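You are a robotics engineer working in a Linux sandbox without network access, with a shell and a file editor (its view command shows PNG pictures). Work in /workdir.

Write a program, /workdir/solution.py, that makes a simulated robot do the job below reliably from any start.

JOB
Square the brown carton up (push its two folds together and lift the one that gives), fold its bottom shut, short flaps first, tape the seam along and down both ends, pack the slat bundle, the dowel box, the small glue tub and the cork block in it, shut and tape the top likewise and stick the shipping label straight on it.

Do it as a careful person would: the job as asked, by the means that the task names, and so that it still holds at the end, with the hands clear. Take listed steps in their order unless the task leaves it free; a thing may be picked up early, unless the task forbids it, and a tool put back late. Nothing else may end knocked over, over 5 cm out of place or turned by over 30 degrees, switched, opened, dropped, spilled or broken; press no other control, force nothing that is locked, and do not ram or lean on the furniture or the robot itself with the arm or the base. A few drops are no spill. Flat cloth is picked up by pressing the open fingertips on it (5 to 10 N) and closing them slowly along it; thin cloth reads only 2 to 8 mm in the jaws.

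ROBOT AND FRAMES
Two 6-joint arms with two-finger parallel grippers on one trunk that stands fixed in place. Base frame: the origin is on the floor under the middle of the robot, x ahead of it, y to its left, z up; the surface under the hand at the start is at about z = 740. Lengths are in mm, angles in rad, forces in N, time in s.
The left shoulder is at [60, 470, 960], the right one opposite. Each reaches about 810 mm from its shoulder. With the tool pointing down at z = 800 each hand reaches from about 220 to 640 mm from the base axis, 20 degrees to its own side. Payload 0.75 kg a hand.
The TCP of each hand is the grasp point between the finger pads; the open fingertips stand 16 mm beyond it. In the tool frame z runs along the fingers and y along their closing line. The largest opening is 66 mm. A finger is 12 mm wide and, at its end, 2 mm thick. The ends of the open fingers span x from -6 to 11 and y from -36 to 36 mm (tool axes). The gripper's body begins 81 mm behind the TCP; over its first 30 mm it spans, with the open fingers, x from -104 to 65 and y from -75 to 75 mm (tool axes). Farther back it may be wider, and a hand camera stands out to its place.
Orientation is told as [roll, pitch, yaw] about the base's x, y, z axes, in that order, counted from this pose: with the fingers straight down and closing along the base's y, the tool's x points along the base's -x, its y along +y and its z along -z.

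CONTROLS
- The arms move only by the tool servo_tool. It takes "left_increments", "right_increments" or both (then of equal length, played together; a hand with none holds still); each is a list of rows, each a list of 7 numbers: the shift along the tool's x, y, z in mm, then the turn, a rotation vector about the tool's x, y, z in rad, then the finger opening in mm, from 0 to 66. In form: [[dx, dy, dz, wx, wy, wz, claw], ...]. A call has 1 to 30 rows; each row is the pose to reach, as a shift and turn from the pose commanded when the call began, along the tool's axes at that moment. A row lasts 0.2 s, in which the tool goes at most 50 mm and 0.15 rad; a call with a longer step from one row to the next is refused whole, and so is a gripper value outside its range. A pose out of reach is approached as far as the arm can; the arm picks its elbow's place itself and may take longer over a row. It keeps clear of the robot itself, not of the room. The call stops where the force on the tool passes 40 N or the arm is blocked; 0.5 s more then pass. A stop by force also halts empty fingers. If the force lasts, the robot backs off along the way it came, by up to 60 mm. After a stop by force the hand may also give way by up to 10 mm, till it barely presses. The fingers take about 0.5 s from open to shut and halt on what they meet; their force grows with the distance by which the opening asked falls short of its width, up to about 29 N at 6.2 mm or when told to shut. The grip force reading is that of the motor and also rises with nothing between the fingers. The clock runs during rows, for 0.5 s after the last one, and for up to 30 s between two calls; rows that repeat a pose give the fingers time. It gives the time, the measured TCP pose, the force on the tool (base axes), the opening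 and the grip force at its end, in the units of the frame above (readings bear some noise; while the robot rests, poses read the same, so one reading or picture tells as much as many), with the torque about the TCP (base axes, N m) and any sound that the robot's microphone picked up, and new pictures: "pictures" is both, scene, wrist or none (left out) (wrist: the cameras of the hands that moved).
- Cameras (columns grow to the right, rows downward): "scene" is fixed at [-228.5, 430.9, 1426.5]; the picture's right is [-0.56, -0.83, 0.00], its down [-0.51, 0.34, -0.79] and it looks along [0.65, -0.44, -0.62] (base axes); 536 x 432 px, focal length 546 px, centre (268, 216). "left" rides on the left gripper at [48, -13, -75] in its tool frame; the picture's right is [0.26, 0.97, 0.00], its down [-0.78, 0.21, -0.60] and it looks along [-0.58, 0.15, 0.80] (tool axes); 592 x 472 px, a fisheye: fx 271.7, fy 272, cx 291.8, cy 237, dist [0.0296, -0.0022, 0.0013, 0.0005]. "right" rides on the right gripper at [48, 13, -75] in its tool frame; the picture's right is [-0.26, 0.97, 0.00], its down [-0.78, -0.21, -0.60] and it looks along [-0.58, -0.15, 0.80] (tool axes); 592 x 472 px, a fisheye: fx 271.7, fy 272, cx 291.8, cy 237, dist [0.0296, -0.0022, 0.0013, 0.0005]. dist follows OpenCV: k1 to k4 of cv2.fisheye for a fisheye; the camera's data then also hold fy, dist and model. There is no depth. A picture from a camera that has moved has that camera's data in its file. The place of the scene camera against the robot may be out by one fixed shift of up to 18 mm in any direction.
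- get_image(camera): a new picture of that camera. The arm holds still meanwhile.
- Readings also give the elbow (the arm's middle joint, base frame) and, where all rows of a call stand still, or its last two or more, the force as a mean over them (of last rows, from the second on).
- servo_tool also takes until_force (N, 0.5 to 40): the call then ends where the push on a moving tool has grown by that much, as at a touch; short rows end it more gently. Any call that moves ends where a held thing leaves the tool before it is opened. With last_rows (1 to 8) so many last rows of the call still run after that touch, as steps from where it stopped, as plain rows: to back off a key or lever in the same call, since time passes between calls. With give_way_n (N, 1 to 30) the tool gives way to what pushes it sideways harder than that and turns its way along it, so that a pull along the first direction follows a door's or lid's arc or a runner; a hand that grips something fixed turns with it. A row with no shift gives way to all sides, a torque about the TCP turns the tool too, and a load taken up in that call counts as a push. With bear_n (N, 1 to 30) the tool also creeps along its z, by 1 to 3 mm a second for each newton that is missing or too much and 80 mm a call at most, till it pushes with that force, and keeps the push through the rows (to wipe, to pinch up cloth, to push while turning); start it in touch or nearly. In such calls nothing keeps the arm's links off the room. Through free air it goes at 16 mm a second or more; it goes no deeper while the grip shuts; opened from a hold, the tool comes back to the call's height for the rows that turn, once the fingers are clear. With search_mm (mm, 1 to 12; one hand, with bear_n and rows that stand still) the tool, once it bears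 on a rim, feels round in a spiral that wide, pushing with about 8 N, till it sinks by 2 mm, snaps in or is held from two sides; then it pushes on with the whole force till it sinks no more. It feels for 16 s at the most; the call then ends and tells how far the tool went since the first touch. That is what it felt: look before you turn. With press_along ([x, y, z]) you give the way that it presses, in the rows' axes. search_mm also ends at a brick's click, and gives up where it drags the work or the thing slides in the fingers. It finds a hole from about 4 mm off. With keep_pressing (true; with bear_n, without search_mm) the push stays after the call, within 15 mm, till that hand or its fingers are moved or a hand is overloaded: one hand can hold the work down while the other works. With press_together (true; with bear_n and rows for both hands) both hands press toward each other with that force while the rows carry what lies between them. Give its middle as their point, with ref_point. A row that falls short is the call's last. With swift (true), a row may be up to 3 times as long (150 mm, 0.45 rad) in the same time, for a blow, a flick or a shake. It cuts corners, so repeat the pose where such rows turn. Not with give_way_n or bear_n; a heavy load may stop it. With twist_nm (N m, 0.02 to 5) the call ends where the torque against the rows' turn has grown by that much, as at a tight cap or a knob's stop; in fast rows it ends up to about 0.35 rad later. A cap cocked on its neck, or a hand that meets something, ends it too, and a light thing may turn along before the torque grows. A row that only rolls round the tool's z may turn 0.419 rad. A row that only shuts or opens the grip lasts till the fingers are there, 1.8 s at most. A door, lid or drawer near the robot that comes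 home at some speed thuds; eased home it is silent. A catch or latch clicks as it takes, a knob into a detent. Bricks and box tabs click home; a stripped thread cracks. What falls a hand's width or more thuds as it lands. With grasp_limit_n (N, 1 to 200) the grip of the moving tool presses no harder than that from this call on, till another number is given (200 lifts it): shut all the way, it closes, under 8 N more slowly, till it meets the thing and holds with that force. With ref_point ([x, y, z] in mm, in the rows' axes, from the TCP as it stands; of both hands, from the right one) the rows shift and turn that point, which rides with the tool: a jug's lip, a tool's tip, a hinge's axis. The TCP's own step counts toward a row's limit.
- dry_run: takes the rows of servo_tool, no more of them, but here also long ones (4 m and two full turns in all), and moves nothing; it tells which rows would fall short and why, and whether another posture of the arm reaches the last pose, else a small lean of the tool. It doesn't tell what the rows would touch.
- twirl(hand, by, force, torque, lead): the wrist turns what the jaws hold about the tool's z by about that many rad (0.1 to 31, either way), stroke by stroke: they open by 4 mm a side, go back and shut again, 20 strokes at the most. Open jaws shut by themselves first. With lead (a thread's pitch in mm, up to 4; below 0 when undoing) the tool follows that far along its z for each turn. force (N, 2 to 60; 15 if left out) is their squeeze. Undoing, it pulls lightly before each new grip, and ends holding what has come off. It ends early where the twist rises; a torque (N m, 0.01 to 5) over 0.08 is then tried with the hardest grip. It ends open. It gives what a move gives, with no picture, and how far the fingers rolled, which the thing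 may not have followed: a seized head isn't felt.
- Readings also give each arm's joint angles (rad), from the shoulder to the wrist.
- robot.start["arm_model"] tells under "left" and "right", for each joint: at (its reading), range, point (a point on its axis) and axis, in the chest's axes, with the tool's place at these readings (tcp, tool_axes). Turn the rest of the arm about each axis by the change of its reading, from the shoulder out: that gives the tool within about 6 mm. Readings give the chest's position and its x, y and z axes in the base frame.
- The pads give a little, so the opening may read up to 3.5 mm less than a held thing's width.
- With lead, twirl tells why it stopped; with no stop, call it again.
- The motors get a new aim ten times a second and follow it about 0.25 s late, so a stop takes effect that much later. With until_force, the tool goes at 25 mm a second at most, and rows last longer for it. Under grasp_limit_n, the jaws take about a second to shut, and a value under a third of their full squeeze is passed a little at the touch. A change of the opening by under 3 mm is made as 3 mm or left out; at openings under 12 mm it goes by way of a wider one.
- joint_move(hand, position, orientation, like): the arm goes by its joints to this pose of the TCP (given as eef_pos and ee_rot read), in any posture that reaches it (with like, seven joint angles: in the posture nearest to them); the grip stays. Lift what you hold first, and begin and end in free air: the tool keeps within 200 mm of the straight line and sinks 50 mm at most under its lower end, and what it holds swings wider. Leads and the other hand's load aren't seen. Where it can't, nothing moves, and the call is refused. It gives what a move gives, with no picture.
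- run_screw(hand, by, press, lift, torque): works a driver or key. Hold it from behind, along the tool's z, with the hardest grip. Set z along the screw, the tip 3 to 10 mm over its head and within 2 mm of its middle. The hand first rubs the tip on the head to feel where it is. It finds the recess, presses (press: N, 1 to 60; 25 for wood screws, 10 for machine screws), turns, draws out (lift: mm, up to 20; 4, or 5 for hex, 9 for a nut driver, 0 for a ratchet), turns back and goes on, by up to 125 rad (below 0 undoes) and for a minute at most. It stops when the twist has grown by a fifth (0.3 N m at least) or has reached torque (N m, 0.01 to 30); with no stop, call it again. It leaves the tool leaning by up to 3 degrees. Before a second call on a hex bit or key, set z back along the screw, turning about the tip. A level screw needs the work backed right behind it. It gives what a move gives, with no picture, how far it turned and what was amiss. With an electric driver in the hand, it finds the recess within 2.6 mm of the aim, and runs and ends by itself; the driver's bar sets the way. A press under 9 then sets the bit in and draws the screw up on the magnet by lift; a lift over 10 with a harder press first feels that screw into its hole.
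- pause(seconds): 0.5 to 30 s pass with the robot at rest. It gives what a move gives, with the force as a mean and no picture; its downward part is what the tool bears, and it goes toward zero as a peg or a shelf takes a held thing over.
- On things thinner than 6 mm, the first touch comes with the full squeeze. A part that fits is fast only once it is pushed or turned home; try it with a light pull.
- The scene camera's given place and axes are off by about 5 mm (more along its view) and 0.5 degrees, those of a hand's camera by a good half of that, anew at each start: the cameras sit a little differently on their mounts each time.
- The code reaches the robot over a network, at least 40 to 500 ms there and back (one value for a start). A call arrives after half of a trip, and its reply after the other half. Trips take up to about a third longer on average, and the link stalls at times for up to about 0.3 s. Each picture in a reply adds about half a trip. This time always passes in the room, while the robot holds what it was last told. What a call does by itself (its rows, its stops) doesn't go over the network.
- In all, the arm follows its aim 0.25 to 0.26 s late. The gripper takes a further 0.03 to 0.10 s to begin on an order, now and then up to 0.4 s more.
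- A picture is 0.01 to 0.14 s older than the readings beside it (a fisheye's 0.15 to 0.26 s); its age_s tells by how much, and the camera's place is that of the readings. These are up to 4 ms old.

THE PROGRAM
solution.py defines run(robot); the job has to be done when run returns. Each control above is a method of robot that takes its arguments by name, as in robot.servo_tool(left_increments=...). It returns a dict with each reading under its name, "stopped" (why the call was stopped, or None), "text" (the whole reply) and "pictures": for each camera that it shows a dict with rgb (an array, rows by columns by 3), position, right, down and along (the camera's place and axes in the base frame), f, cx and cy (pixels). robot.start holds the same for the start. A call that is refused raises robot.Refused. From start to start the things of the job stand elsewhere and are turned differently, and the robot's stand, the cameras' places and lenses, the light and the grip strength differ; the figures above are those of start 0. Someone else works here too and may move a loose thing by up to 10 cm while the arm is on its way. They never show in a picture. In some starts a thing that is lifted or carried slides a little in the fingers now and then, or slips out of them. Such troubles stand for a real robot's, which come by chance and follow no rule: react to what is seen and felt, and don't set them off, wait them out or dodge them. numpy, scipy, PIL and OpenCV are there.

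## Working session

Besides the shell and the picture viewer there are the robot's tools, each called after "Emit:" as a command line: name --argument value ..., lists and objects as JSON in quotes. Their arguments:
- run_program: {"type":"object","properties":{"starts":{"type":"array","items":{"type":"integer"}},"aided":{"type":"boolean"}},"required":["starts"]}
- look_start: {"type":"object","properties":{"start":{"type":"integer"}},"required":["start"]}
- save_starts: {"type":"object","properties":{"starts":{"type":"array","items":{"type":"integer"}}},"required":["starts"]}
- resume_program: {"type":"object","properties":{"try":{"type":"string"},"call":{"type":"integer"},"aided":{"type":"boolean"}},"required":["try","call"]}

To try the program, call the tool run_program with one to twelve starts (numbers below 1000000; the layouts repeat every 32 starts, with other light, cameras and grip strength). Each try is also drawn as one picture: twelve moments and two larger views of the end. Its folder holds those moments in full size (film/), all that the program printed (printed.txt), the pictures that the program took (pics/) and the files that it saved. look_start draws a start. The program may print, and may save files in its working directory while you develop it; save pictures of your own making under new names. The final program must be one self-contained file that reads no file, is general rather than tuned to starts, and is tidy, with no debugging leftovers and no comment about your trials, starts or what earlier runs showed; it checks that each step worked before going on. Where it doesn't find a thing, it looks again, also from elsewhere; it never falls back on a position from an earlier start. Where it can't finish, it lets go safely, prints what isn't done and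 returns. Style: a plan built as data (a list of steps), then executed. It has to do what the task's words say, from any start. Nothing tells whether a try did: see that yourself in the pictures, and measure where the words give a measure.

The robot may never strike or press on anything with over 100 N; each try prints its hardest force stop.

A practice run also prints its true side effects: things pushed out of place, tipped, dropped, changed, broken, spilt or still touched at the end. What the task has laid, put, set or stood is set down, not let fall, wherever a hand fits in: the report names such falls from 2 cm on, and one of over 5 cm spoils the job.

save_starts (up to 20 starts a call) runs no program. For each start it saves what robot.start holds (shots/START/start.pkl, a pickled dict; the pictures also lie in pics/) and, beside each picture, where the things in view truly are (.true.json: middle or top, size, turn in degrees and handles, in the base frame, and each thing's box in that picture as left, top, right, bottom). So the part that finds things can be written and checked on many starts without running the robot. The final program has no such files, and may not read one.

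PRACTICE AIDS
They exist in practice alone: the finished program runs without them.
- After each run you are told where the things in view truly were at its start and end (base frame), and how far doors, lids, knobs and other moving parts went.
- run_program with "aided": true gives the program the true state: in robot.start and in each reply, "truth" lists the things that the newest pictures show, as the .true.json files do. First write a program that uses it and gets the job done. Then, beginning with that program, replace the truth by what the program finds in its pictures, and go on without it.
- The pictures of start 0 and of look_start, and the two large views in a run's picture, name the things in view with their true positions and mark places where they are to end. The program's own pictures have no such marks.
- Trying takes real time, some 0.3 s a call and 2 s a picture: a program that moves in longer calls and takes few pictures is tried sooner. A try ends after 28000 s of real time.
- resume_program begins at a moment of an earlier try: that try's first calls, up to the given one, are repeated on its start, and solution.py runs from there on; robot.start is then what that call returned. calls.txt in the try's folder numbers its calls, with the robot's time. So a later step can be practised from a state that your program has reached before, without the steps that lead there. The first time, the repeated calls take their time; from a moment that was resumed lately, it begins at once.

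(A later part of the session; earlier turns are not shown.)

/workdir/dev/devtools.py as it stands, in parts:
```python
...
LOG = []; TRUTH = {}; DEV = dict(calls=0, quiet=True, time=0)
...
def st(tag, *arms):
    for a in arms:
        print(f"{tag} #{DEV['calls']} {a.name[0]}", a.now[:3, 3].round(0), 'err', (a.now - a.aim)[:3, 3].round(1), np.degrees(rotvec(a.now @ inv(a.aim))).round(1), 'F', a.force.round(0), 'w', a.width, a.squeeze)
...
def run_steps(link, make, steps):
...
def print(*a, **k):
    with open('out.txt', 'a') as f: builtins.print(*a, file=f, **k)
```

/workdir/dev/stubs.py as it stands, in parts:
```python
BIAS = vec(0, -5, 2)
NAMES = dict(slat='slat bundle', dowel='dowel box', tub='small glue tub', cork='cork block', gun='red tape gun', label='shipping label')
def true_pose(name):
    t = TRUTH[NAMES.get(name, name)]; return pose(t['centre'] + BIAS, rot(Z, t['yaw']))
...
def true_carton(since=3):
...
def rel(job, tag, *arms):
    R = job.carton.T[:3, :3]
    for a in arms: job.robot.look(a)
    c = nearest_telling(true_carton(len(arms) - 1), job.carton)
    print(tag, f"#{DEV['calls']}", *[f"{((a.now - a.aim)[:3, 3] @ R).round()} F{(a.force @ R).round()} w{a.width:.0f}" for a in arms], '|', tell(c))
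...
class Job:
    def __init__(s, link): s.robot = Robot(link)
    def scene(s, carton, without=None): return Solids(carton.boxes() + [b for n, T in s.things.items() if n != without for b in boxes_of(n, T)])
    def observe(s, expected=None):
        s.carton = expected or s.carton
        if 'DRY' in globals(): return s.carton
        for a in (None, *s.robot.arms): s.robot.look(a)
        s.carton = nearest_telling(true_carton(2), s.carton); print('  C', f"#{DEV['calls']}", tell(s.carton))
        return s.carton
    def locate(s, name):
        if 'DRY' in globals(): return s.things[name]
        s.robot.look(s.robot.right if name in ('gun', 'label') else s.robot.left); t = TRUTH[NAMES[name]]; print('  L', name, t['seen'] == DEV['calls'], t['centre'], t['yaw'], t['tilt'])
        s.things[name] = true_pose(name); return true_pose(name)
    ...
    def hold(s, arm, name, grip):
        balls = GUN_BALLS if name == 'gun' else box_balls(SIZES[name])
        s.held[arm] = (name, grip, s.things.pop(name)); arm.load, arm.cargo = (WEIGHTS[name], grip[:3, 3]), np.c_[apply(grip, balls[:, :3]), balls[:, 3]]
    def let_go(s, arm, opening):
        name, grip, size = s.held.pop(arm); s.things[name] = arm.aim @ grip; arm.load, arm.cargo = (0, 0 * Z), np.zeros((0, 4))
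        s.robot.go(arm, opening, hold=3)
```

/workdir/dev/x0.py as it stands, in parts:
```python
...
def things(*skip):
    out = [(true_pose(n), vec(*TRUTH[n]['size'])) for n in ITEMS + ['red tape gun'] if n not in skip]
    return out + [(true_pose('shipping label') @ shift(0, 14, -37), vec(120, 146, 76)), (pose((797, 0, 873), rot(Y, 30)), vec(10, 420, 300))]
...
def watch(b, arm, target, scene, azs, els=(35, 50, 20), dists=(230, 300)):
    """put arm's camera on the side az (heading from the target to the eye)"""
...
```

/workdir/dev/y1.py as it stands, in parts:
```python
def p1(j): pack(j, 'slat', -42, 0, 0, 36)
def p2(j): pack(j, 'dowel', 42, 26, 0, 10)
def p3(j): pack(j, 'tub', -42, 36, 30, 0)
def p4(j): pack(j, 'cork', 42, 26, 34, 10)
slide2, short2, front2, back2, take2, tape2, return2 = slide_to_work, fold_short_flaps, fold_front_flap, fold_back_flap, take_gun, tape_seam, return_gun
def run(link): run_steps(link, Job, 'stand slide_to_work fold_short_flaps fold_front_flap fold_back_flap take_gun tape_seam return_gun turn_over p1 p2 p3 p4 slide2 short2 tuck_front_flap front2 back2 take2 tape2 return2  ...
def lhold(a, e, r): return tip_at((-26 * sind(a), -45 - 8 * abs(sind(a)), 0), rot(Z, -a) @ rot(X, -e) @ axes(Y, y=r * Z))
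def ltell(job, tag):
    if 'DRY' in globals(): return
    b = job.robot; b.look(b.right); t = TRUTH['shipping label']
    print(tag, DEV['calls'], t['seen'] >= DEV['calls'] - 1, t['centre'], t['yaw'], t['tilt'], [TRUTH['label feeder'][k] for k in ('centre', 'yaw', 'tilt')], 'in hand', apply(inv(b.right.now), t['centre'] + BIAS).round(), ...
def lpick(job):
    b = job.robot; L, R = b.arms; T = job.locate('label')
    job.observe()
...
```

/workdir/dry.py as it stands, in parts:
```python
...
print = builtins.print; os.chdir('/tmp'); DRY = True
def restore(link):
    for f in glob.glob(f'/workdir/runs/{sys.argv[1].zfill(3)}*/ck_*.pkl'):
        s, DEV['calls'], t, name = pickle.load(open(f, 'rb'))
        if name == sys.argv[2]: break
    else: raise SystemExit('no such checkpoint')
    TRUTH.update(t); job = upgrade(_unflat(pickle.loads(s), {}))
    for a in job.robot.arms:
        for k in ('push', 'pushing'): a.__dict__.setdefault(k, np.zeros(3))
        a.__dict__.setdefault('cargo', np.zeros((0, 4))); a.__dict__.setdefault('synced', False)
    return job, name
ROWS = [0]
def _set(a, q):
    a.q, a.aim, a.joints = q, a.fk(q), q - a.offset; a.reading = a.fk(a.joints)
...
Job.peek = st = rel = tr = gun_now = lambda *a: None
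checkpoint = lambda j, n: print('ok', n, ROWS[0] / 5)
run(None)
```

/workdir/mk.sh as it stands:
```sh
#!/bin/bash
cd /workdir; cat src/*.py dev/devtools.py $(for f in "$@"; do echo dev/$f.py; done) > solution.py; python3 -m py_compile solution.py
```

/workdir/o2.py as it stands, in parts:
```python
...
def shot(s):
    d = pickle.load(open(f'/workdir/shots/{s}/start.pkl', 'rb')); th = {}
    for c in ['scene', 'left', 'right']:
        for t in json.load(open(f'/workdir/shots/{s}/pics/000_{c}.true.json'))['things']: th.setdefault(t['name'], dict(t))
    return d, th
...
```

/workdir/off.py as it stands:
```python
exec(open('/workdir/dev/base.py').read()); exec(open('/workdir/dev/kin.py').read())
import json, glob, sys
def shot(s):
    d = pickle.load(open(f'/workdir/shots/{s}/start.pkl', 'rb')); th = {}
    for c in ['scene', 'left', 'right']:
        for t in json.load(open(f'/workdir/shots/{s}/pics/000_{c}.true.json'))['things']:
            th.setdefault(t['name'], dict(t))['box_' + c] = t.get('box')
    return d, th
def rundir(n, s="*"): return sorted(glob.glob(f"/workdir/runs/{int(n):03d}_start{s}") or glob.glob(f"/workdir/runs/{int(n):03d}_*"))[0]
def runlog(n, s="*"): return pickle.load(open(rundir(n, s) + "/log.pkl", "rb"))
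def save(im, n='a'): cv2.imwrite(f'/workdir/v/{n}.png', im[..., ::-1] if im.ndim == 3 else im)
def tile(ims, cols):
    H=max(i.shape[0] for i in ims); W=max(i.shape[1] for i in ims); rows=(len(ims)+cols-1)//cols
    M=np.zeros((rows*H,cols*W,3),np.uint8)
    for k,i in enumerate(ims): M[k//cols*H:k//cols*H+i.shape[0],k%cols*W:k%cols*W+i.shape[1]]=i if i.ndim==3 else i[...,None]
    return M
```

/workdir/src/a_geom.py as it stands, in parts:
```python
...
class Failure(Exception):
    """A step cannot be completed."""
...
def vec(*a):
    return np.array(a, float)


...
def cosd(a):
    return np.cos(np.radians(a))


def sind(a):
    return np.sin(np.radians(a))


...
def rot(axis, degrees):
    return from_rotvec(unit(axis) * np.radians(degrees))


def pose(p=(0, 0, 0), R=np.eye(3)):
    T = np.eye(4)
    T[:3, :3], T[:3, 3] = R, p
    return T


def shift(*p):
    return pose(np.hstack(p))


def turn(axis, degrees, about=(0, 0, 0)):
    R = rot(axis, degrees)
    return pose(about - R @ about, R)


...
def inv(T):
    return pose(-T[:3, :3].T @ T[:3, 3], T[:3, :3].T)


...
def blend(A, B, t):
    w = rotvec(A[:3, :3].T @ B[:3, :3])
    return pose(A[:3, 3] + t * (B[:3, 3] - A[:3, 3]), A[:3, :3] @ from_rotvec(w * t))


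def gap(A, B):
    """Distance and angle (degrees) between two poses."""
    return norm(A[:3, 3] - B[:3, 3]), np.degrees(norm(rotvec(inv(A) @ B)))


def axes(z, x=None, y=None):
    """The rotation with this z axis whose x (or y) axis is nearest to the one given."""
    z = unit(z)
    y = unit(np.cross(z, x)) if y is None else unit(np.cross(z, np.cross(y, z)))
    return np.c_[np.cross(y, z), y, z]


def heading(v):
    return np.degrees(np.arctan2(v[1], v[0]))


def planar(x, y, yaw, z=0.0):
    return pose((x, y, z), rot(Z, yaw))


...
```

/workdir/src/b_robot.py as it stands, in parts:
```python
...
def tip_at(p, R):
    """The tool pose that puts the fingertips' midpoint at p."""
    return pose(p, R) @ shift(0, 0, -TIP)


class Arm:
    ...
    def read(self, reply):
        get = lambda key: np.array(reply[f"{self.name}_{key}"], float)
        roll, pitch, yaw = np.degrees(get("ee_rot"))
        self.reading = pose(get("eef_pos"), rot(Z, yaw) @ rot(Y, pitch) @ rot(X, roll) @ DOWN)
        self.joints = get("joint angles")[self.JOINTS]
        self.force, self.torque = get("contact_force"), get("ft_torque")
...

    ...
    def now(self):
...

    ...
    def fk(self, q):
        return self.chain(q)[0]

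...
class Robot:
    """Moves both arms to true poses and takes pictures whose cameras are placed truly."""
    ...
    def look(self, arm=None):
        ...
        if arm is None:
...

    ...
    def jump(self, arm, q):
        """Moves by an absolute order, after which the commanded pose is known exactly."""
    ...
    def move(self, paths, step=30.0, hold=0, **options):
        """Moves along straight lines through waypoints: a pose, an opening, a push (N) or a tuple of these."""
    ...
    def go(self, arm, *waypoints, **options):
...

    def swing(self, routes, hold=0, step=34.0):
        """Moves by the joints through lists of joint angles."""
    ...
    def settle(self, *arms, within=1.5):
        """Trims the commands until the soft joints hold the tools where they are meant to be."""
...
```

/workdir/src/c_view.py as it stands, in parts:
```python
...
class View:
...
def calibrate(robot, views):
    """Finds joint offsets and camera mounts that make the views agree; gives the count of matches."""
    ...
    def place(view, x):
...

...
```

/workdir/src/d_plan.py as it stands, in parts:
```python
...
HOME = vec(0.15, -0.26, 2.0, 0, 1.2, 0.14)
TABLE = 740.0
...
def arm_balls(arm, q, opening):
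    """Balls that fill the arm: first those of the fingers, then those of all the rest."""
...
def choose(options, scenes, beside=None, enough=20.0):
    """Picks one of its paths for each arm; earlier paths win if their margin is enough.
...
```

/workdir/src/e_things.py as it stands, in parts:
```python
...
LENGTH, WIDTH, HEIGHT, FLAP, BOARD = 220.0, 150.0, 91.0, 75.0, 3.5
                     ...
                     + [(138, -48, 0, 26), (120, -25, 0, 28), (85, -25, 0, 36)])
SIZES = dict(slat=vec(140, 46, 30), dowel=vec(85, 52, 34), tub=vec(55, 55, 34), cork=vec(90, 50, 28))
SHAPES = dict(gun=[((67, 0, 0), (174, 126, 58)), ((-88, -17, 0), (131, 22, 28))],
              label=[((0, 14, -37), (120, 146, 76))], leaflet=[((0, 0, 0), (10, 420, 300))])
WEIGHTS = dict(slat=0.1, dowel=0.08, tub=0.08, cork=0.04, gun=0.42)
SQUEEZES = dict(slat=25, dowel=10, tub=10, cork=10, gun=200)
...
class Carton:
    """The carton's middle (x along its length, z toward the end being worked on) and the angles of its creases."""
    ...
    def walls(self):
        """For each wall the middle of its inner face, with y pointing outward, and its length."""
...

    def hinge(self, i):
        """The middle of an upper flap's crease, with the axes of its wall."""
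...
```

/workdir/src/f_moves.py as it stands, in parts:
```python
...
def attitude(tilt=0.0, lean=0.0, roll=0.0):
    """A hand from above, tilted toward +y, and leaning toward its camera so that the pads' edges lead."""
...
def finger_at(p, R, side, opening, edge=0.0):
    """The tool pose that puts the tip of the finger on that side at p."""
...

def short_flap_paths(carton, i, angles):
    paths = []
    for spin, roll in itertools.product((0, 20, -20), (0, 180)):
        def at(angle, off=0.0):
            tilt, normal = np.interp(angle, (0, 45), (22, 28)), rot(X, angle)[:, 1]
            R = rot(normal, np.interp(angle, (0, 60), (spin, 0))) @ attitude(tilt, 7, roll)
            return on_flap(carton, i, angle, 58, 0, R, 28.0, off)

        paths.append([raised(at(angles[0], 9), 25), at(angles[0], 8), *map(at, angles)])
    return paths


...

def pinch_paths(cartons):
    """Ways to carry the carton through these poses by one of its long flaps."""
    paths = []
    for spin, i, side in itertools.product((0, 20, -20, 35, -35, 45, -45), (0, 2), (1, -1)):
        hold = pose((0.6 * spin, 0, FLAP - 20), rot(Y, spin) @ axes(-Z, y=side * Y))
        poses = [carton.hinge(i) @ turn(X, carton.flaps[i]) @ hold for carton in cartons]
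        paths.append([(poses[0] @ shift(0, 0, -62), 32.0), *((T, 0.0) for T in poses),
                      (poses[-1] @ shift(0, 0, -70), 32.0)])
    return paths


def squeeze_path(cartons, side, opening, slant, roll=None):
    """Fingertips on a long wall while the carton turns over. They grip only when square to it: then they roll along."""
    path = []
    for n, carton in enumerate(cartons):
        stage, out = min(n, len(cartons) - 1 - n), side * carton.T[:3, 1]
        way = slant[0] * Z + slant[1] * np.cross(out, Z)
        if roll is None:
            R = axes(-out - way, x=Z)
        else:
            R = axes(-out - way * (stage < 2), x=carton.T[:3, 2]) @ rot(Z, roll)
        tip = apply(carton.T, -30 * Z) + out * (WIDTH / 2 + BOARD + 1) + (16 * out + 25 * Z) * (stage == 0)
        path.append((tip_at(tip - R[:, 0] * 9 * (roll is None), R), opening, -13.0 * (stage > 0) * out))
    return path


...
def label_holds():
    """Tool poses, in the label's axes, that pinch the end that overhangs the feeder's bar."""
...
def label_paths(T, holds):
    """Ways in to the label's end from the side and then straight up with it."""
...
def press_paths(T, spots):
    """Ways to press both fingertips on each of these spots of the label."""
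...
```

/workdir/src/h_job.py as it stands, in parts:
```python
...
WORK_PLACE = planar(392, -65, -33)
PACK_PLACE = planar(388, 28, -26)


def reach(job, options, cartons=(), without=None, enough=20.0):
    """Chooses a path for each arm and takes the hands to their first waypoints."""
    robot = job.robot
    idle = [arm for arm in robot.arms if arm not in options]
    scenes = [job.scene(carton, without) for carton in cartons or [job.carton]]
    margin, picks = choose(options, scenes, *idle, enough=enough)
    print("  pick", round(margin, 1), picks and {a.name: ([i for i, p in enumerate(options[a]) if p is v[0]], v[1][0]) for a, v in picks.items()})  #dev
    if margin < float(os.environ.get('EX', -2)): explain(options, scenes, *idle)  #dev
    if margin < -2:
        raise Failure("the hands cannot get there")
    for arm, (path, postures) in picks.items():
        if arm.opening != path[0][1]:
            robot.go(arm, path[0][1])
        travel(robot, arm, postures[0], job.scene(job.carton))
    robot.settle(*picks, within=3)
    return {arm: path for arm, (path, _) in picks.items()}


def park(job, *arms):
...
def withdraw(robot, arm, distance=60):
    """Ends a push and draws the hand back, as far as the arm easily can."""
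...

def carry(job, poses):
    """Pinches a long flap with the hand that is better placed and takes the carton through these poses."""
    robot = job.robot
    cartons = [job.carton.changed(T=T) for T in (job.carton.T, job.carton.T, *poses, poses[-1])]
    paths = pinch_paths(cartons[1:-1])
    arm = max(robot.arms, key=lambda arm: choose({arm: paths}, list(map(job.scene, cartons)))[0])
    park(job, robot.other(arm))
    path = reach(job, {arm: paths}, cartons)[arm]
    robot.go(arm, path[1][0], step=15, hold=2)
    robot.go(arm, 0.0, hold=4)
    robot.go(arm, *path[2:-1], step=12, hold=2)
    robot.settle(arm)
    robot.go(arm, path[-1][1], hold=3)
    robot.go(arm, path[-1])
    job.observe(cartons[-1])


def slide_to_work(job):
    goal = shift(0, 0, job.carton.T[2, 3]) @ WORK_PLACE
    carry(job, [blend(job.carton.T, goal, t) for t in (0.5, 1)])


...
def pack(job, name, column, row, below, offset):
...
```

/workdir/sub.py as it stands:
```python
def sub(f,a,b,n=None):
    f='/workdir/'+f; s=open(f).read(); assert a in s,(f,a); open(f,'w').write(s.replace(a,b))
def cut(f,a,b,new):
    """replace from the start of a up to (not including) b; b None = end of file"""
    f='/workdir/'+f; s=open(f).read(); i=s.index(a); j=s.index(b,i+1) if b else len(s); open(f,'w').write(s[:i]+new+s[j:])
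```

View /workdir/v/b.png

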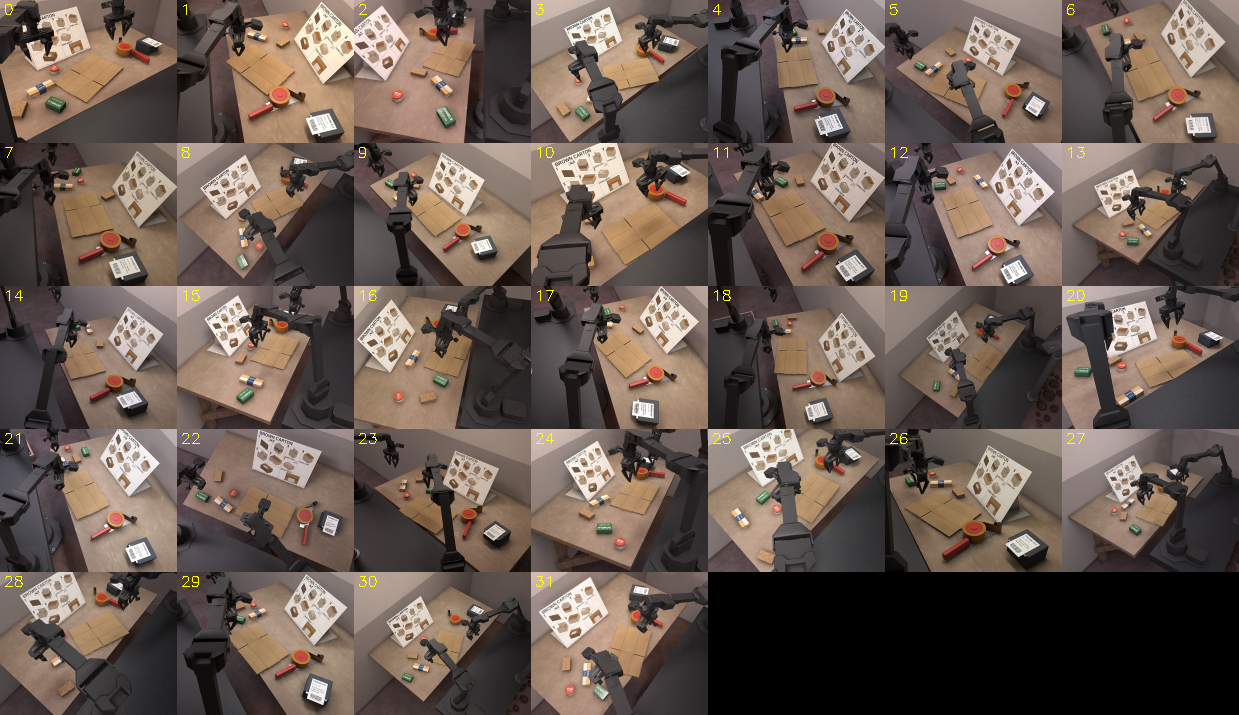

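```bash
cd /workdir && python3 - <<'EOF'
from sub import *
sub('src/f_moves.py','def short_flap_paths','''def watch_paths(arm, target, distance):
    """Tool poses from which the hand's camera sees the target clear of the fingers."""
    paths = []
    for aside, slope, roll in itertools.product((0, 30, -30, 60, -60), (55, 42, 70), (0, 180)):
        side = rot(Z, heading(arm.shoulder - target) + aside) @ rot(Y, -slope) @ X
        R = axes(-side, x=-Z) @ rot(Z, roll) @ rot(Y, 12)
        paths.append([(pose(target + distance * side, R) @ shift(-arm.mount[:3, 3]), 66.0)])
    return paths


def lying(ground, corner):
    """The carton on its front wall, whose middle is at the ground pose, with its bottom toward the robot."""
    middle = (0, -WIDTH / 2 * cosd(corner), BOARD + WIDTH / 2 * sind(corner))
    return Carton(ground @ pose(middle, axes(-X, y=Z)), corner)


def ground_of(carton):
    return planar(*carton.walls()[2][0][:2, 3], heading(carton.T[:3, 0]) + 90, TABLE)


def on_low_fold(ground, angle, style, off=0.0, up=0.0):
    """The tool pose at which closed fingers on the table bar the way of the lying carton's left fold."""
    return ground @ tip_at((0, LENGTH / 2 + 2 + off, 1 + up), attitude(np.interp(angle, (45, 85), (35, 48)), *style))


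def on_high_fold(ground, angle, style, off=0.0, up=0.0):
    """The tool pose at which the pad of the outer finger meets the lying carton's right fold."""
    fold = (0, -LENGTH / 2 - 2 - WIDTH * cosd(angle) - off, 4 + WIDTH * sind(angle) + up)
    return ground @ finger_at(fold, attitude(-np.interp(angle, (0, 100), (15, 40)), *style), -Y, 66)


def short_flap_paths''')
sub('src/h_job.py','def carry(job','''def watch(job, arm, target, distance=330):
    reach(job, {arm: watch_paths(arm, target, distance)})


def break_open(job, ground, styles):
    """Pushes the folds together and lifts the right one. It gives only if the fingertip is on its upper board."""
    robot = job.robot
    left, right = robot.arms
    low, high = (on_fold(ground, 2, styles[arm], 8) for arm, on_fold in zip(robot.arms, (on_low_fold, on_high_fold)))
    robot.move({left: [shift(0, 0, 14) @ low], right: [shift(0, 0, 5) @ high]}, step=12, hold=2)
    robot.settle(left, right)
    robot.move({left: [(low, -5 * Z)], right: [(shift(0, 0, -10) @ high, -5 * Z)]}, step=4, hold=4)
    print('  touch', left.now[2, 3] - low[2, 3], right.now[2, 3] - high[2, 3] + 9.2)  #dev
    low, high = (shift(0, 0, arm.now[2, 3] - T[2, 3]) @ T for arm, T in ((left, low), (right, high)))
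    inward = ground[:3, 1]
    ground = shift(8 * inward) @ ground
    for height, force in ((9, 22), (10.5, 22), (7.5, 22), (12, 24), (9.5, 25), (11, 25), (8, 25)):
        robot.move({left: [(low, -2 * Z)], right: [(shift(height * Z) @ high, 0 * Z)]}, step=5, hold=1)
        robot.go(right, shift(height * Z + 19 * inward) @ high, step=5, hold=2)
        robot.go(right, shift((high[2, 3] + height - right.now[2, 3]) * Z) @ right.aim, hold=2)
        print('  contact', height, right.now[2, 3] - high[2, 3])  #dev
        pressed = right.aim
        robot.move({left: [-force * inward - 2 * Z], right: [force * inward]}, hold=4)
        st('pressed', left, right)  #dev
        robot.go(right, shift(0, 0, 26) @ pressed, step=4, hold=3)
        st('lifted', left, right)  #dev
        if job.observe(lying(ground, 12), tilted(ground)).corner > 7:
            return ground
        robot.move({left: [-2 * Z], right: [(pressed, 0 * Z)]}, step=4, hold=2)
    raise Failure("the fold does not give")


def tilted(ground):
    return lying(ground @ turn(X, -4, LENGTH / 2 * Y), 2)


def square_up(job, overfold=140):
    """Opens the lying carton well past square, since its creases spring back."""
    robot, carton = job.robot, job.carton
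    left, right = robot.arms
    ground, flat = ground_of(carton), carton.corner < 7
    angles = [carton.corner, *(a for a in (20, 32, 45, 58, 70, 80, 90) if a > carton.corner + 5), 98]
    beyond = list(np.linspace(105, overfold, 4))
    styles = list(itertools.product((0, 12, -12, 24, -24), (0, 180)))

    def grounds(slide):
        return [ground @ shift(0, -np.interp(a, (angles[0] + 8, 98), (0, slide)), 0) for a in angles + beyond]

    def ways(slide):
        stages = list(zip(grounds(slide), angles + beyond))
        options = {arm: [[(on_fold(ground, angles[0], style, 8, 45), opening)]
                         + [(on_fold(*stage, style), opening) for stage in stages[:count]] for style in styles]
                   for arm, on_fold, opening, count in ((left, on_low_fold, 0.0, len(angles)), (right, on_high_fold, 66.0, None))}
        for path in options[left]:
            path.append((shift(ground[:3, :3] @ (0, 170, 90)) @ path[-1][0], 0.0))
        return options, [lying(*stage) for stage in stages[:1] + stages]

    def margin(slide):
        options, cartons = ways(slide)
        return choose(options, list(map(job.scene, cartons)))[0] - abs(slide - 130 * flat) / 20

    slide = max((130, 170, 90, 210, 50, 0), key=margin)
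    options, cartons = ways(slide)
    paths = reach(job, options, cartons)
    chosen = {arm: styles[[path is paths[arm] for path in options[arm]].index(True)] for arm in paths}
    print('  slide', slide, list(chosen.values()))  #dev
    if max(gap(ground_of(job.observe()), ground) / vec(15, 5)) > 1:
        raise Failure("the carton has been moved")
    ground = ground_of(job.carton)
    if flat:
        ground = break_open(job, ground, chosen)
    inward = ground[:3, 1]
    stages = list(zip(grounds(slide), angles + beyond))
    lows = [(on_low_fold(*stage, chosen[left]), -6 * inward - Z) for stage in stages[:len(angles)]]
    highs = [(on_high_fold(G, a, chosen[right]), np.interp(a, (45, 58, 98, 105), (6, 3, 3, 0)) * inward
              - np.interp(a, (45, 58, 98, 105), (0, 8, 10, 5)) * Z) for G, a in stages]
    robot.move({left: lows[flat:], right: highs[flat:len(lows)]}, step=7, hold=2)
    robot.move({left: [0 * Z], right: [-10 * Z]}, hold=2)
    rel(job, '98', left, right)  #dev
    robot.go(left, *(shift(out * inward + up * Z) @ left.aim for out, up in ((15, 4), (110, 45), (170, 90))), step=15)
    robot.go(right, *highs[len(lows):], step=8, hold=4)
    rel(job, 'over', left, right)  #dev
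    back = [on_high_fold(stages[-1][0], a, chosen[right], up=up) for a, up in ((120, 0), (104, 0), (95, 2), (88, 20), (84, 70))]
    robot.go(right, *back[:2], 0 * Z, *back[2:], step=7, hold=2)
    job.observe(lying(stages[-1][0], 84))


def stand_up(job):
    """Stands the lying carton on its top flaps at the work place."""
    high = shift(0, 0, 70) @ job.carton.T
    goal = shift(0, 0, TABLE + 2 + HEIGHT / 2 + FLAP) @ WORK_PLACE
    over = shift(0, 0, 50) @ goal
    carry(job, [high, *(shift(0, 0, 40) @ blend(high, over, t) for t in (0.33, 0.67)), over, goal])


def carry(job''')
cut('src/h_job.py','    robot.go(arm, *path[2:-1], step=12, hold=2)','def slide_to_work','''    robot.go(arm, *path[2:-2], step=14, hold=2)
    grip = inv(job.observe(cartons[-3]).T) @ arm.aim
    robot.go(arm, poses[-2] @ grip, step=10)
    robot.go(arm, poses[-1] @ grip, step=8, hold=2)
    robot.settle(arm, within=3)
    robot.go(arm, path[-1][1], hold=3)
    withdraw(robot, arm, 70)
    job.observe(cartons[-1])


''')
sub('src/h_job.py','def reach(job','''SURVEY = [(0.77, -0.03, 1.59, -0.14, 0.86, 0.88), (1.37, -0.2, 2.03, -1.02, 1.28, -1.73),
          (-0.17, 0.7, 0.85, 0.93, 1.87, -1.22), (-0.09, 0.35, 1.66, 1.17, 1.0, -1.04),
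          (-0.44, -0.2, 2.4, 1.33, 1.08, -1.23), (-0.15, 0.55, 1.68, 1.53, 1.42, 1.19),
          (0.7, 0.15, 1.98, 1.29, -0.57, 2.6), (0.45, 0.1, 2.22, -1.01, -0.53, 2.23),
          (0.6, 0.45, 1.1, 0, 1.4, 0.6), (0.85, 0.3, 1.3, 0, 1.6, 0.85), (0, 0.45, 1.1, 0, 1.45, 0),
          (0, 0.1, 1.55, 0, 1.55, 0)]


def survey(job):
    """Looks around from many postures, which shows both how the arms truly stand and where the things are."""
    robot, views = job.robot, []
    for arm in robot.arms:
        robot.jump(arm, HOME)
    for posture in SURVEY:
        robot.swing({arm: [vec(*posture)] for arm in robot.arms}, hold=3)
        views += [robot.look(arm) for arm in robot.arms]
    views.append(robot.look())
    robot.swing({arm: [HOME] for arm in robot.arms}, hold=2)
    calibrate(robot, views)
    job.find_all(views)


def reach(job''')
sub('src/h_job.py','PACK_PLACE = planar(388, 28, -26)\n\n\n','PACK_PLACE = planar(388, 28, -26)\n')
sub('dev/stubs.py',"    def __init__(s, link): s.robot = Robot(link)\n","""    def __init__(s, link): s.robot = Robot(link); s.held = {}
    def find_all(s, views):
        for v, e in zip(views, [e for e in LOG if e[0] == 'view']): e[2]['T'] = v.T
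        s.things = {k: true_pose(k) for k in NAMES}; t = TRUTH.get('leaflet', dict(centre=[797, 0, 873], yaw=-90))
        s.things['leaflet'] = pose(t['centre'], rot(Z, t['yaw'] + 90) @ rot(Y, 30)); t = TRUTH['brown carton']
        s.carton = lying(planar(*(t['centre'] + BIAS)[:2], t['yaw'] + 90, TABLE), 2)
""")
sub('dev/stubs.py',"def observe(s, expected=None):","def observe(s, expected=None, *others):")
EOF
./py - <<'EOF'
from o2 import *
for q in SURVEY[8:]:
    q=vec(*q); T=LA.fk(q); C=T@LA.mount; B=arm_balls(LA,q,66)
    print(T[:3,3].round(), 'cam',C[:3,3].round(),C[:3,2].round(2),'minz',(B[:,2]-B[:,3]).min().round(),'maxx',(B[:,0]+B[:,3]).max().round(), 'miny',(B[:,1]-B[:,3]).min().round())
for s in range(32):
    th=shot(s)[1]; print(s,[n for n in ['brown carton','slat bundle','dowel box','small glue tub','cork block','red tape gun','shipping label','leaflet','label feeder'] if n not in th],end='; ')
ob=pickle.load(open('ob.pkl','rb')); print(type(ob), ob[0] if len(str(ob[0]))<600 else len(ob[0]))
EOF
```

```text
[ 491.  175. 1014.] cam [ 431.  170. 1081.] [ 0.7   0.07 -0.71] minz 995.0 maxx 584.0 miny 109.0
[ 346.  144. 1021.] cam [ 301.  128. 1096.] [ 0.54  0.19 -0.82] minz 1005.0 maxx 464.0 miny 63.0
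[ 572.  470. 1013.] cam [ 514.  458. 1079.] [ 0.68  0.15 -0.71] minz 998.0 maxx 668.0 miny 394.0
[ 437.  470. 1029.] cam [ 392.  458. 1106.] [ 0.53  0.15 -0.84] minz 1015.0 maxx 556.0 miny 394.0
0 ['leaflet', 'label feeder']; 1 ['leaflet', 'label feeder']; 2 ['leaflet', 'label feeder']; 3 ['leaflet', 'label feeder']; 4 ['red tape gun', 'leaflet', 'label feeder']; 5 ['leaflet', 'label feeder']; 6 ['red tape gun', 'leaflet', 'label feeder']; 7 ['brown carton', 'red tape gun', 'leaflet', 'label feeder']; 8 ['brown carton', 'leaflet', 'label feeder']; 9 ['brown carton', 'leaflet', 'label feeder']; 10 ['leaflet', 'label feeder']; 11 ['red tape gun', 'leaflet', 'label feeder']; 12 ['brown carton', 'red tape gun', 'leaflet', 'label feeder']; 13 ['leaflet', 'label feeder']; 14 ['red tape gun', 'leaflet', 'label feeder']; 15 ['leaflet', 'label feeder']; 16 ['leaflet', 'label feeder']; 17 ['leaflet', 'label feeder']; 18 ['brown carton', 'leaflet', 'label feeder']; 19 ['small glue tub', 'leaflet', 'label feeder']; 20 ['leaflet', 'label feeder']; 21 ['leaflet', 'label feeder']; 22 ['leaflet', 'label feeder']; 23 ['red tape gun', 'leaflet', 'label feeder']; 24 ['leaflet', 'label feeder']; 25 ['leaflet', 'label feeder']; 26 ['red tape gun', 'leaflet', 'label feeder']; 27 ['leaflet', 'label feeder']; 28 ['red tape gun', 'leaflet', 'label feeder']; 29 ['red tape gun', 'leaflet', 'label feeder']; 30 ['leaflet', 'label feeder']; 31 ['leaflet', 'label feeder']; <class 'list'> 7
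```

```bash
cd /workdir && python3 - <<'EOF'
from sub import *
open('src/h_job.py','a').write('''

def label_places(carton):
    return [carton.T @ planar(0, -34, yaw, HEIGHT / 2 + 2) for yaw in (90, -90)]


def take_label(job):
    robot, right = job.robot, job.robot.right
    scenes = [job.scene(job.observe())]
    holds = [hold for hold in label_holds()
             if any(choose({right: label_paths(T, [hold])}, scenes)[0] > 6 for T in label_places(job.carton))]
    T = job.locate("label")
    path = reach(job, {right: label_paths(T, holds)}, enough=10)[right]
    robot.go(right, path[1], step=10, hold=2)
    robot.settle(right)
    robot.go(right, 0.0, hold=5)
    job.hold(right, "label", inv(path[1][0]) @ T)
    robot.go(right, path[2], step=6, hold=2)


def stick_label(job):
    """Lays the label on; the left hand tacks it down before the right one lets go, and then presses all over it."""
    robot = job.robot
    left, right = robot.arms
    grip = job.held[right][1]
    paths = [[(T, 0.0) for T, _ in path[::-1]] for place in label_places(job.carton)
             for path in label_paths(shift(0, 0, 6) @ place, [inv(grip)])]
    _, (down, _), (out, _) = reach(job, {right: paths})[right]
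    robot.go(right, down, step=6, hold=2)
    robot.settle(right)
    right.cargo, place = right.cargo[:0], shift(0, 0, -6) @ down @ grip
    tack = reach(job, {left: press_paths(place, [(0, 25)])})[left]
    robot.go(left, *tack[:4], step=6, hold=2)
    job.let_go(right, (shift(0, 0, 5) @ down, 12.0))
    robot.go(right, shift(0, 0, 5) @ out, step=6)
    robot.go(left, *tack[4:], step=6)
    del job.things["label"]
    park(job, right)
    robot.move(reach(job, {left: press_paths(place, list(itertools.product((-18, 18), range(-44, 45, 22))))}), step=8)
    park(job, left)
''')
sub('src/e_things.py','cork=vec(90, 50, 28))','cork=vec(90, 50, 28),\n             label=vec(76, 114, 0))')
sub('src/e_things.py','gun=0.42)','gun=0.42, label=0.002)')
sub('dev/stubs.py',"GUN_BALLS if name == 'gun' else","GUN_BALLS if name == 'gun' else np.array([(0, 20, -20, 50.)]) if name == 'label' else")
open('dev/y1.py','w').write('''def p1(j): pack(j, 'slat', -42, 0, 0, 36)
def p2(j): pack(j, 'dowel', 42, 26, 0, 10)
def p3(j): pack(j, 'tub', -42, 36, 30, 0)
def p4(j): pack(j, 'cork', 42, 26, 34, 10)
slide2, short2, front2, back2, take2, tape2, return2 = slide_to_work, fold_short_flaps, fold_front_flap, fold_back_flap, take_gun, tape_seam, return_gun
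def looks(j):
    for a in j.robot.arms: watch(j, a, j.carton.T[:3, 3])
    j.observe()
looks2 = looks
ALL = 'survey square_up looks stand_up looks2 fold_short_flaps fold_front_flap fold_back_flap take_gun tape_seam return_gun turn_over p1 p2 p3 p4 slide2 short2 tuck_front_flap front2 back2 take2 tape2 return2 take_label stick_label'
STEPS = ALL.split(' fold_short')[0]
def run(link): run_steps(link, Job, STEPS)
''')
s=open('dry.py').read()
open('dryall.py','w').write('"""dryall.py LAYOUTS STEPS: kinematic run on layouts from shots"""\n'+s[s.index('import'):s.index('def restore')]+s[s.index('ROWS = [0]'):s.index('checkpoint =')]+'''import json
def make(s):
    d = pickle.load(open(f'/workdir/shots/{s}/start.pkl', 'rb')); TRUTH.clear()
    for c in ['scene', 'left', 'right']:
        for t in json.load(open(f'/workdir/shots/{s}/pics/000_{c}.true.json'))['things']: TRUTH.setdefault(t['name'], dict(t, seen=0))
    for k, v in json.load(open('/workdir/extra.json')).get(str(s), {}).items(): TRUTH.setdefault(k, v)
    if 'brown carton' not in TRUTH:
        g = ground_of(true_carton()); TRUTH['brown carton'] = dict(centre=g[:3, 3] - BIAS, yaw=heading(g[:3, 0]) - 90, seen=0)
    l = TRUTH['shipping label']['centre']
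    TRUTH.setdefault('red tape gun', dict(centre=[520, l[1] + 170, 769], yaw=8)); TRUTH.setdefault('small glue tub', dict(centre=[600, 400, 757], yaw=8))
    job = Job(type('L', (), dict(start=d))); job.find_all([])
    for a in job.robot.arms: _set(a, HOME)
    return job
for s in eval(sys.argv[1]):
    job = make(s); out = []
    print = lambda *a: out.append(str(a[1]) if a[0] == '  pick' and not os.environ.get('V') else ' '.join(map(str, a))) if a[0] not in ('  touch', '  contact') else 0
    for n in (sys.argv[2] if len(sys.argv) > 2 else ALL[7:]).split():
        out.append('|' + n); t = time.time()
        try: globals()[n](job)
        except Failure as e: out.append(f'FAIL {e}'); break
        if time.time() - t > 8: out.append(f'({time.time() - t:.0f}s)')
    builtins.print(s, *out, flush=True, sep=os.environ.get('V') and '\\n' or ' ')
''')
open('extra.json','w').write('{}')
EOF
./mk.sh stubs y1; time (EX=-999 timeout 550 python3 dryall.py 'range(0,32,2)' 'square_up looks stand_up looks2' > /tmp/d0.txt & EX=-999 timeout 550 python3 dryall.py 'range(1,32,2)' 'square_up looks stand_up looks2' > /tmp/d1.txt; wait); cat /tmp/d0.txt /tmp/d1.txt | sort -n | cut -c1-230
```

```text
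0 |square_up 5.9   slide 130 [(0, 0), (0, 0)] |looks 20.0 20.0 |stand_up 1.3 |looks2 20.0 20.0
1 |square_up 7.5   slide 130 [(0, 0), (-24, 180)] |looks 20.0 20.0 |stand_up 18.8 |looks2 20.0 20.0
2 |square_up 8.8   slide 170 [(0, 0), (12, 180)] |looks 20.0 20.0 |stand_up -16.9 FAIL the hands cannot get there
3 |square_up 8.6   slide 130 [(0, 0), (12, 180)] |looks 20.0 20.0 |stand_up 16.5 (29s) |looks2 20.0 20.0
4 |square_up 8.6   slide 170 [(0, 0), (0, 0)] |looks 20.0 20.0 |stand_up -16.9 FAIL the hands cannot get there
5 |square_up 6.3   slide 210 [(0, 0), (24, 0)] |looks 20.0 20.0 |stand_up 19.4 |looks2 20.0 20.0
6 |square_up 8.7   slide 170 [(0, 0), (0, 0)] |looks 20.0 20.0 |stand_up -7.1 FAIL the hands cannot get there
7 |square_up 8.7   slide 130 [(0, 0), (0, 0)] |looks 20.0 20.0 |stand_up 18.8 |looks2 20.0 20.0
8 |square_up 4.3   slide 130 [(12, 0), (0, 0)] |looks 20.0 20.0 |stand_up 19.4 |looks2 20.0 20.0
9 |square_up 4.1   slide 130 [(12, 0), (0, 0)] |looks 19.9 20.0 |stand_up 18.2 |looks2 20.0 20.0
10 |square_up 8.5   slide 130 [(0, 0), (0, 0)] |looks 20.0 20.0 |stand_up -16.9 FAIL the hands cannot get there
11 |square_up 8.4   slide 130 [(0, 0), (0, 0)] |looks 20.0 20.0 |stand_up 18.8 |looks2 20.0 20.0
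12 |square_up 8.6   slide 130 [(0, 0), (0, 0)] |looks 20.0 20.0 |stand_up 18.8 |looks2 20.0 20.0
13 |square_up 7.0   slide 170 [(0, 0), (0, 0)] |looks 20.0 20.0 |stand_up -16.9 FAIL the hands cannot get there
14 |square_up 8.3   slide 130 [(0, 0), (0, 0)] |looks 20.0 20.0 |stand_up 15.6 (37s) |looks2 20.0 20.0
15 |square_up 8.6   slide 130 [(0, 0), (0, 0)] |looks 20.0 20.0 |stand_up -3.0 FAIL the hands cannot get there
16 |square_up 6.2   slide 210 [(0, 0), (0, 0)] |looks 20.0 20.0 |stand_up -16.9 FAIL the hands cannot get there
17 |square_up 8.2   slide 130 [(0, 0), (0, 0)] |looks 20.0 20.0 |stand_up -16.8 FAIL the hands cannot get there
18 |square_up 7.8   slide 170 [(0, 0), (0, 0)] |looks 20.0 20.0 |stand_up 18.2 |looks2 20.0 20.0
19 |square_up 8.5   slide 130 [(0, 0), (12, 180)] |looks 20.0 20.0 |stand_up -17.1 FAIL the hands cannot get there
20 |square_up 8.7   slide 130 [(0, 0), (12, 180)] |looks 20.0 20.0 |stand_up -16.9 FAIL the hands cannot get there
21 |square_up 6.5   slide 170 [(0, 0), (0, 0)] |looks 19.9 20.0 |stand_up 16.3 |looks2 20.0 20.0
22 |square_up 6.4   slide 170 [(0, 0), (0, 0)] |looks 20.0 20.0 |stand_up 3.4 |looks2 20.0 20.0
23 |square_up 4.3   slide 170 [(12, 0), (0, 0)] |looks 20.0 20.0 |stand_up -16.9 FAIL the hands cannot get there
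24 |square_up 8.6   slide 130 [(0, 0), (0, 0)] |looks 20.0 20.0 |stand_up -3.0 FAIL the hands cannot get there
25 |square_up 8.4   slide 130 [(0, 0), (0, 0)] |looks 20.0 20.0 |stand_up -17.4 FAIL the hands cannot get there
26 |square_up 8.2   slide 130 [(0, 0), (0, 0)] |looks 20.0 20.0 |stand_up -17.4 FAIL the hands cannot get there
27 |square_up 6.2   slide 130 [(0, 0), (0, 0)] |looks 20.0 20.0 |stand_up -16.9 FAIL the hands cannot get there
28 |square_up 8.6   slide 130 [(0, 0), (12, 180)] |looks 20.0 20.0 |stand_up 18.2 |looks2 20.0 20.0
29 |square_up 4.2   slide 130 [(12, 0), (0, 0)] |looks 20.0 20.0 |stand_up -0.9 |looks2 20.0 20.0
30 |square_up 8.3   slide 130 [(0, 0), (12, 0)] |looks 20.0 20.0 |stand_up 18.8 |looks2 20.0 20.0
31 |square_up 8.2   slide 130 [(0, 0), (0, 0)] |looks 20.0 20.0 |stand_up -11.2 FAIL the hands cannot get there
real	1m19.588s
user	2m27.811s
sys	0m0.274s
```

```bash
cd /workdir && python3 - <<'EOF'
from sub import *
cut('src/f_moves.py','def pinch_paths','def squeeze_path','''def pinch_paths(cartons, bend):
    """Ways to carry the carton through these poses by one of its long flaps, which at first is bent outward."""
    paths = []
    for spin, i, side in itertools.product((0, 20, -20, 35, -35, 45, -45), (0, 2), (1, -1)):
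        hold = pose((0.6 * spin, 0, FLAP - 20), rot(Y, spin) @ axes(-Z, y=side * Y))
        flaps = [carton.hinge(i) @ turn(X, carton.flaps[i]) for carton in cartons]
        poses = [T @ hold for T in (flaps[0] @ turn(X, -bend, hold[:3, 3]), *flaps[1:])]
        paths.append([(poses[0] @ shift(0, 0, -58), 32.0), *((T, 0.0) for T in poses),
                      (poses[-1] @ shift(0, 0, -70), 32.0)])
    return paths


''')
sub('src/h_job.py','def carry(job, poses):','def carry(job, poses, bend=0):')
sub('src/h_job.py','pinch_paths(cartons[1:-1])','pinch_paths(cartons[1:-1], bend)')
cut('src/h_job.py','    high = shift(0, 0, 70) @ job.carton.T','def carry','''    goal = shift(0, 0, TABLE + 2 + HEIGHT / 2 + FLAP) @ WORK_PLACE
    stages = ((0.15, 70), (0.4, 100), (0.7, 90), (1, 45), (1, 0))
    carry(job, [shift(0, 0, height) @ blend(job.carton.T, goal, t) for t, height in stages], bend=14)


''')
open('da.sh','w').write('''#!/bin/bash
cd /workdir; export EX=${EX:--999} OMP_NUM_THREADS=1 OPENBLAS_NUM_THREADS=1
timeout 560 python3 dryall.py "list($1)[::2]" "${@:2}" > /tmp/d0.txt 2>&1 & timeout 560 python3 dryall.py "list($1)[1::2]" "${@:2}" > /tmp/d1.txt 2>&1; wait; cat /tmp/d0.txt /tmp/d1.txt | sort -s -n
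''')
EOF
chmod +x da.sh; ./mk.sh stubs y1; ./da.sh 'range(32)' 'square_up looks stand_up' | sed 's/|square.*|stand_up//' | tr '\n' ';'
```

```text
0  18.7;1  18.8;2  6.8;3  18.2;4  12.3;5  19.4;6  16.4;7  19.4;8  19.4;9  18.8;10  5.4;11  18.8;12  19.4;13  11.6;14  19.4;15  18.8;16  5.4;17  15.7;18  19.4;19  5.2;20  5.4;21  18.2;22  18.8;23  5.3;24  17.4;25  13.0;26  8.6;27  15.8;28  18.8;29  17.9;30  18.8;31  16.1;
```

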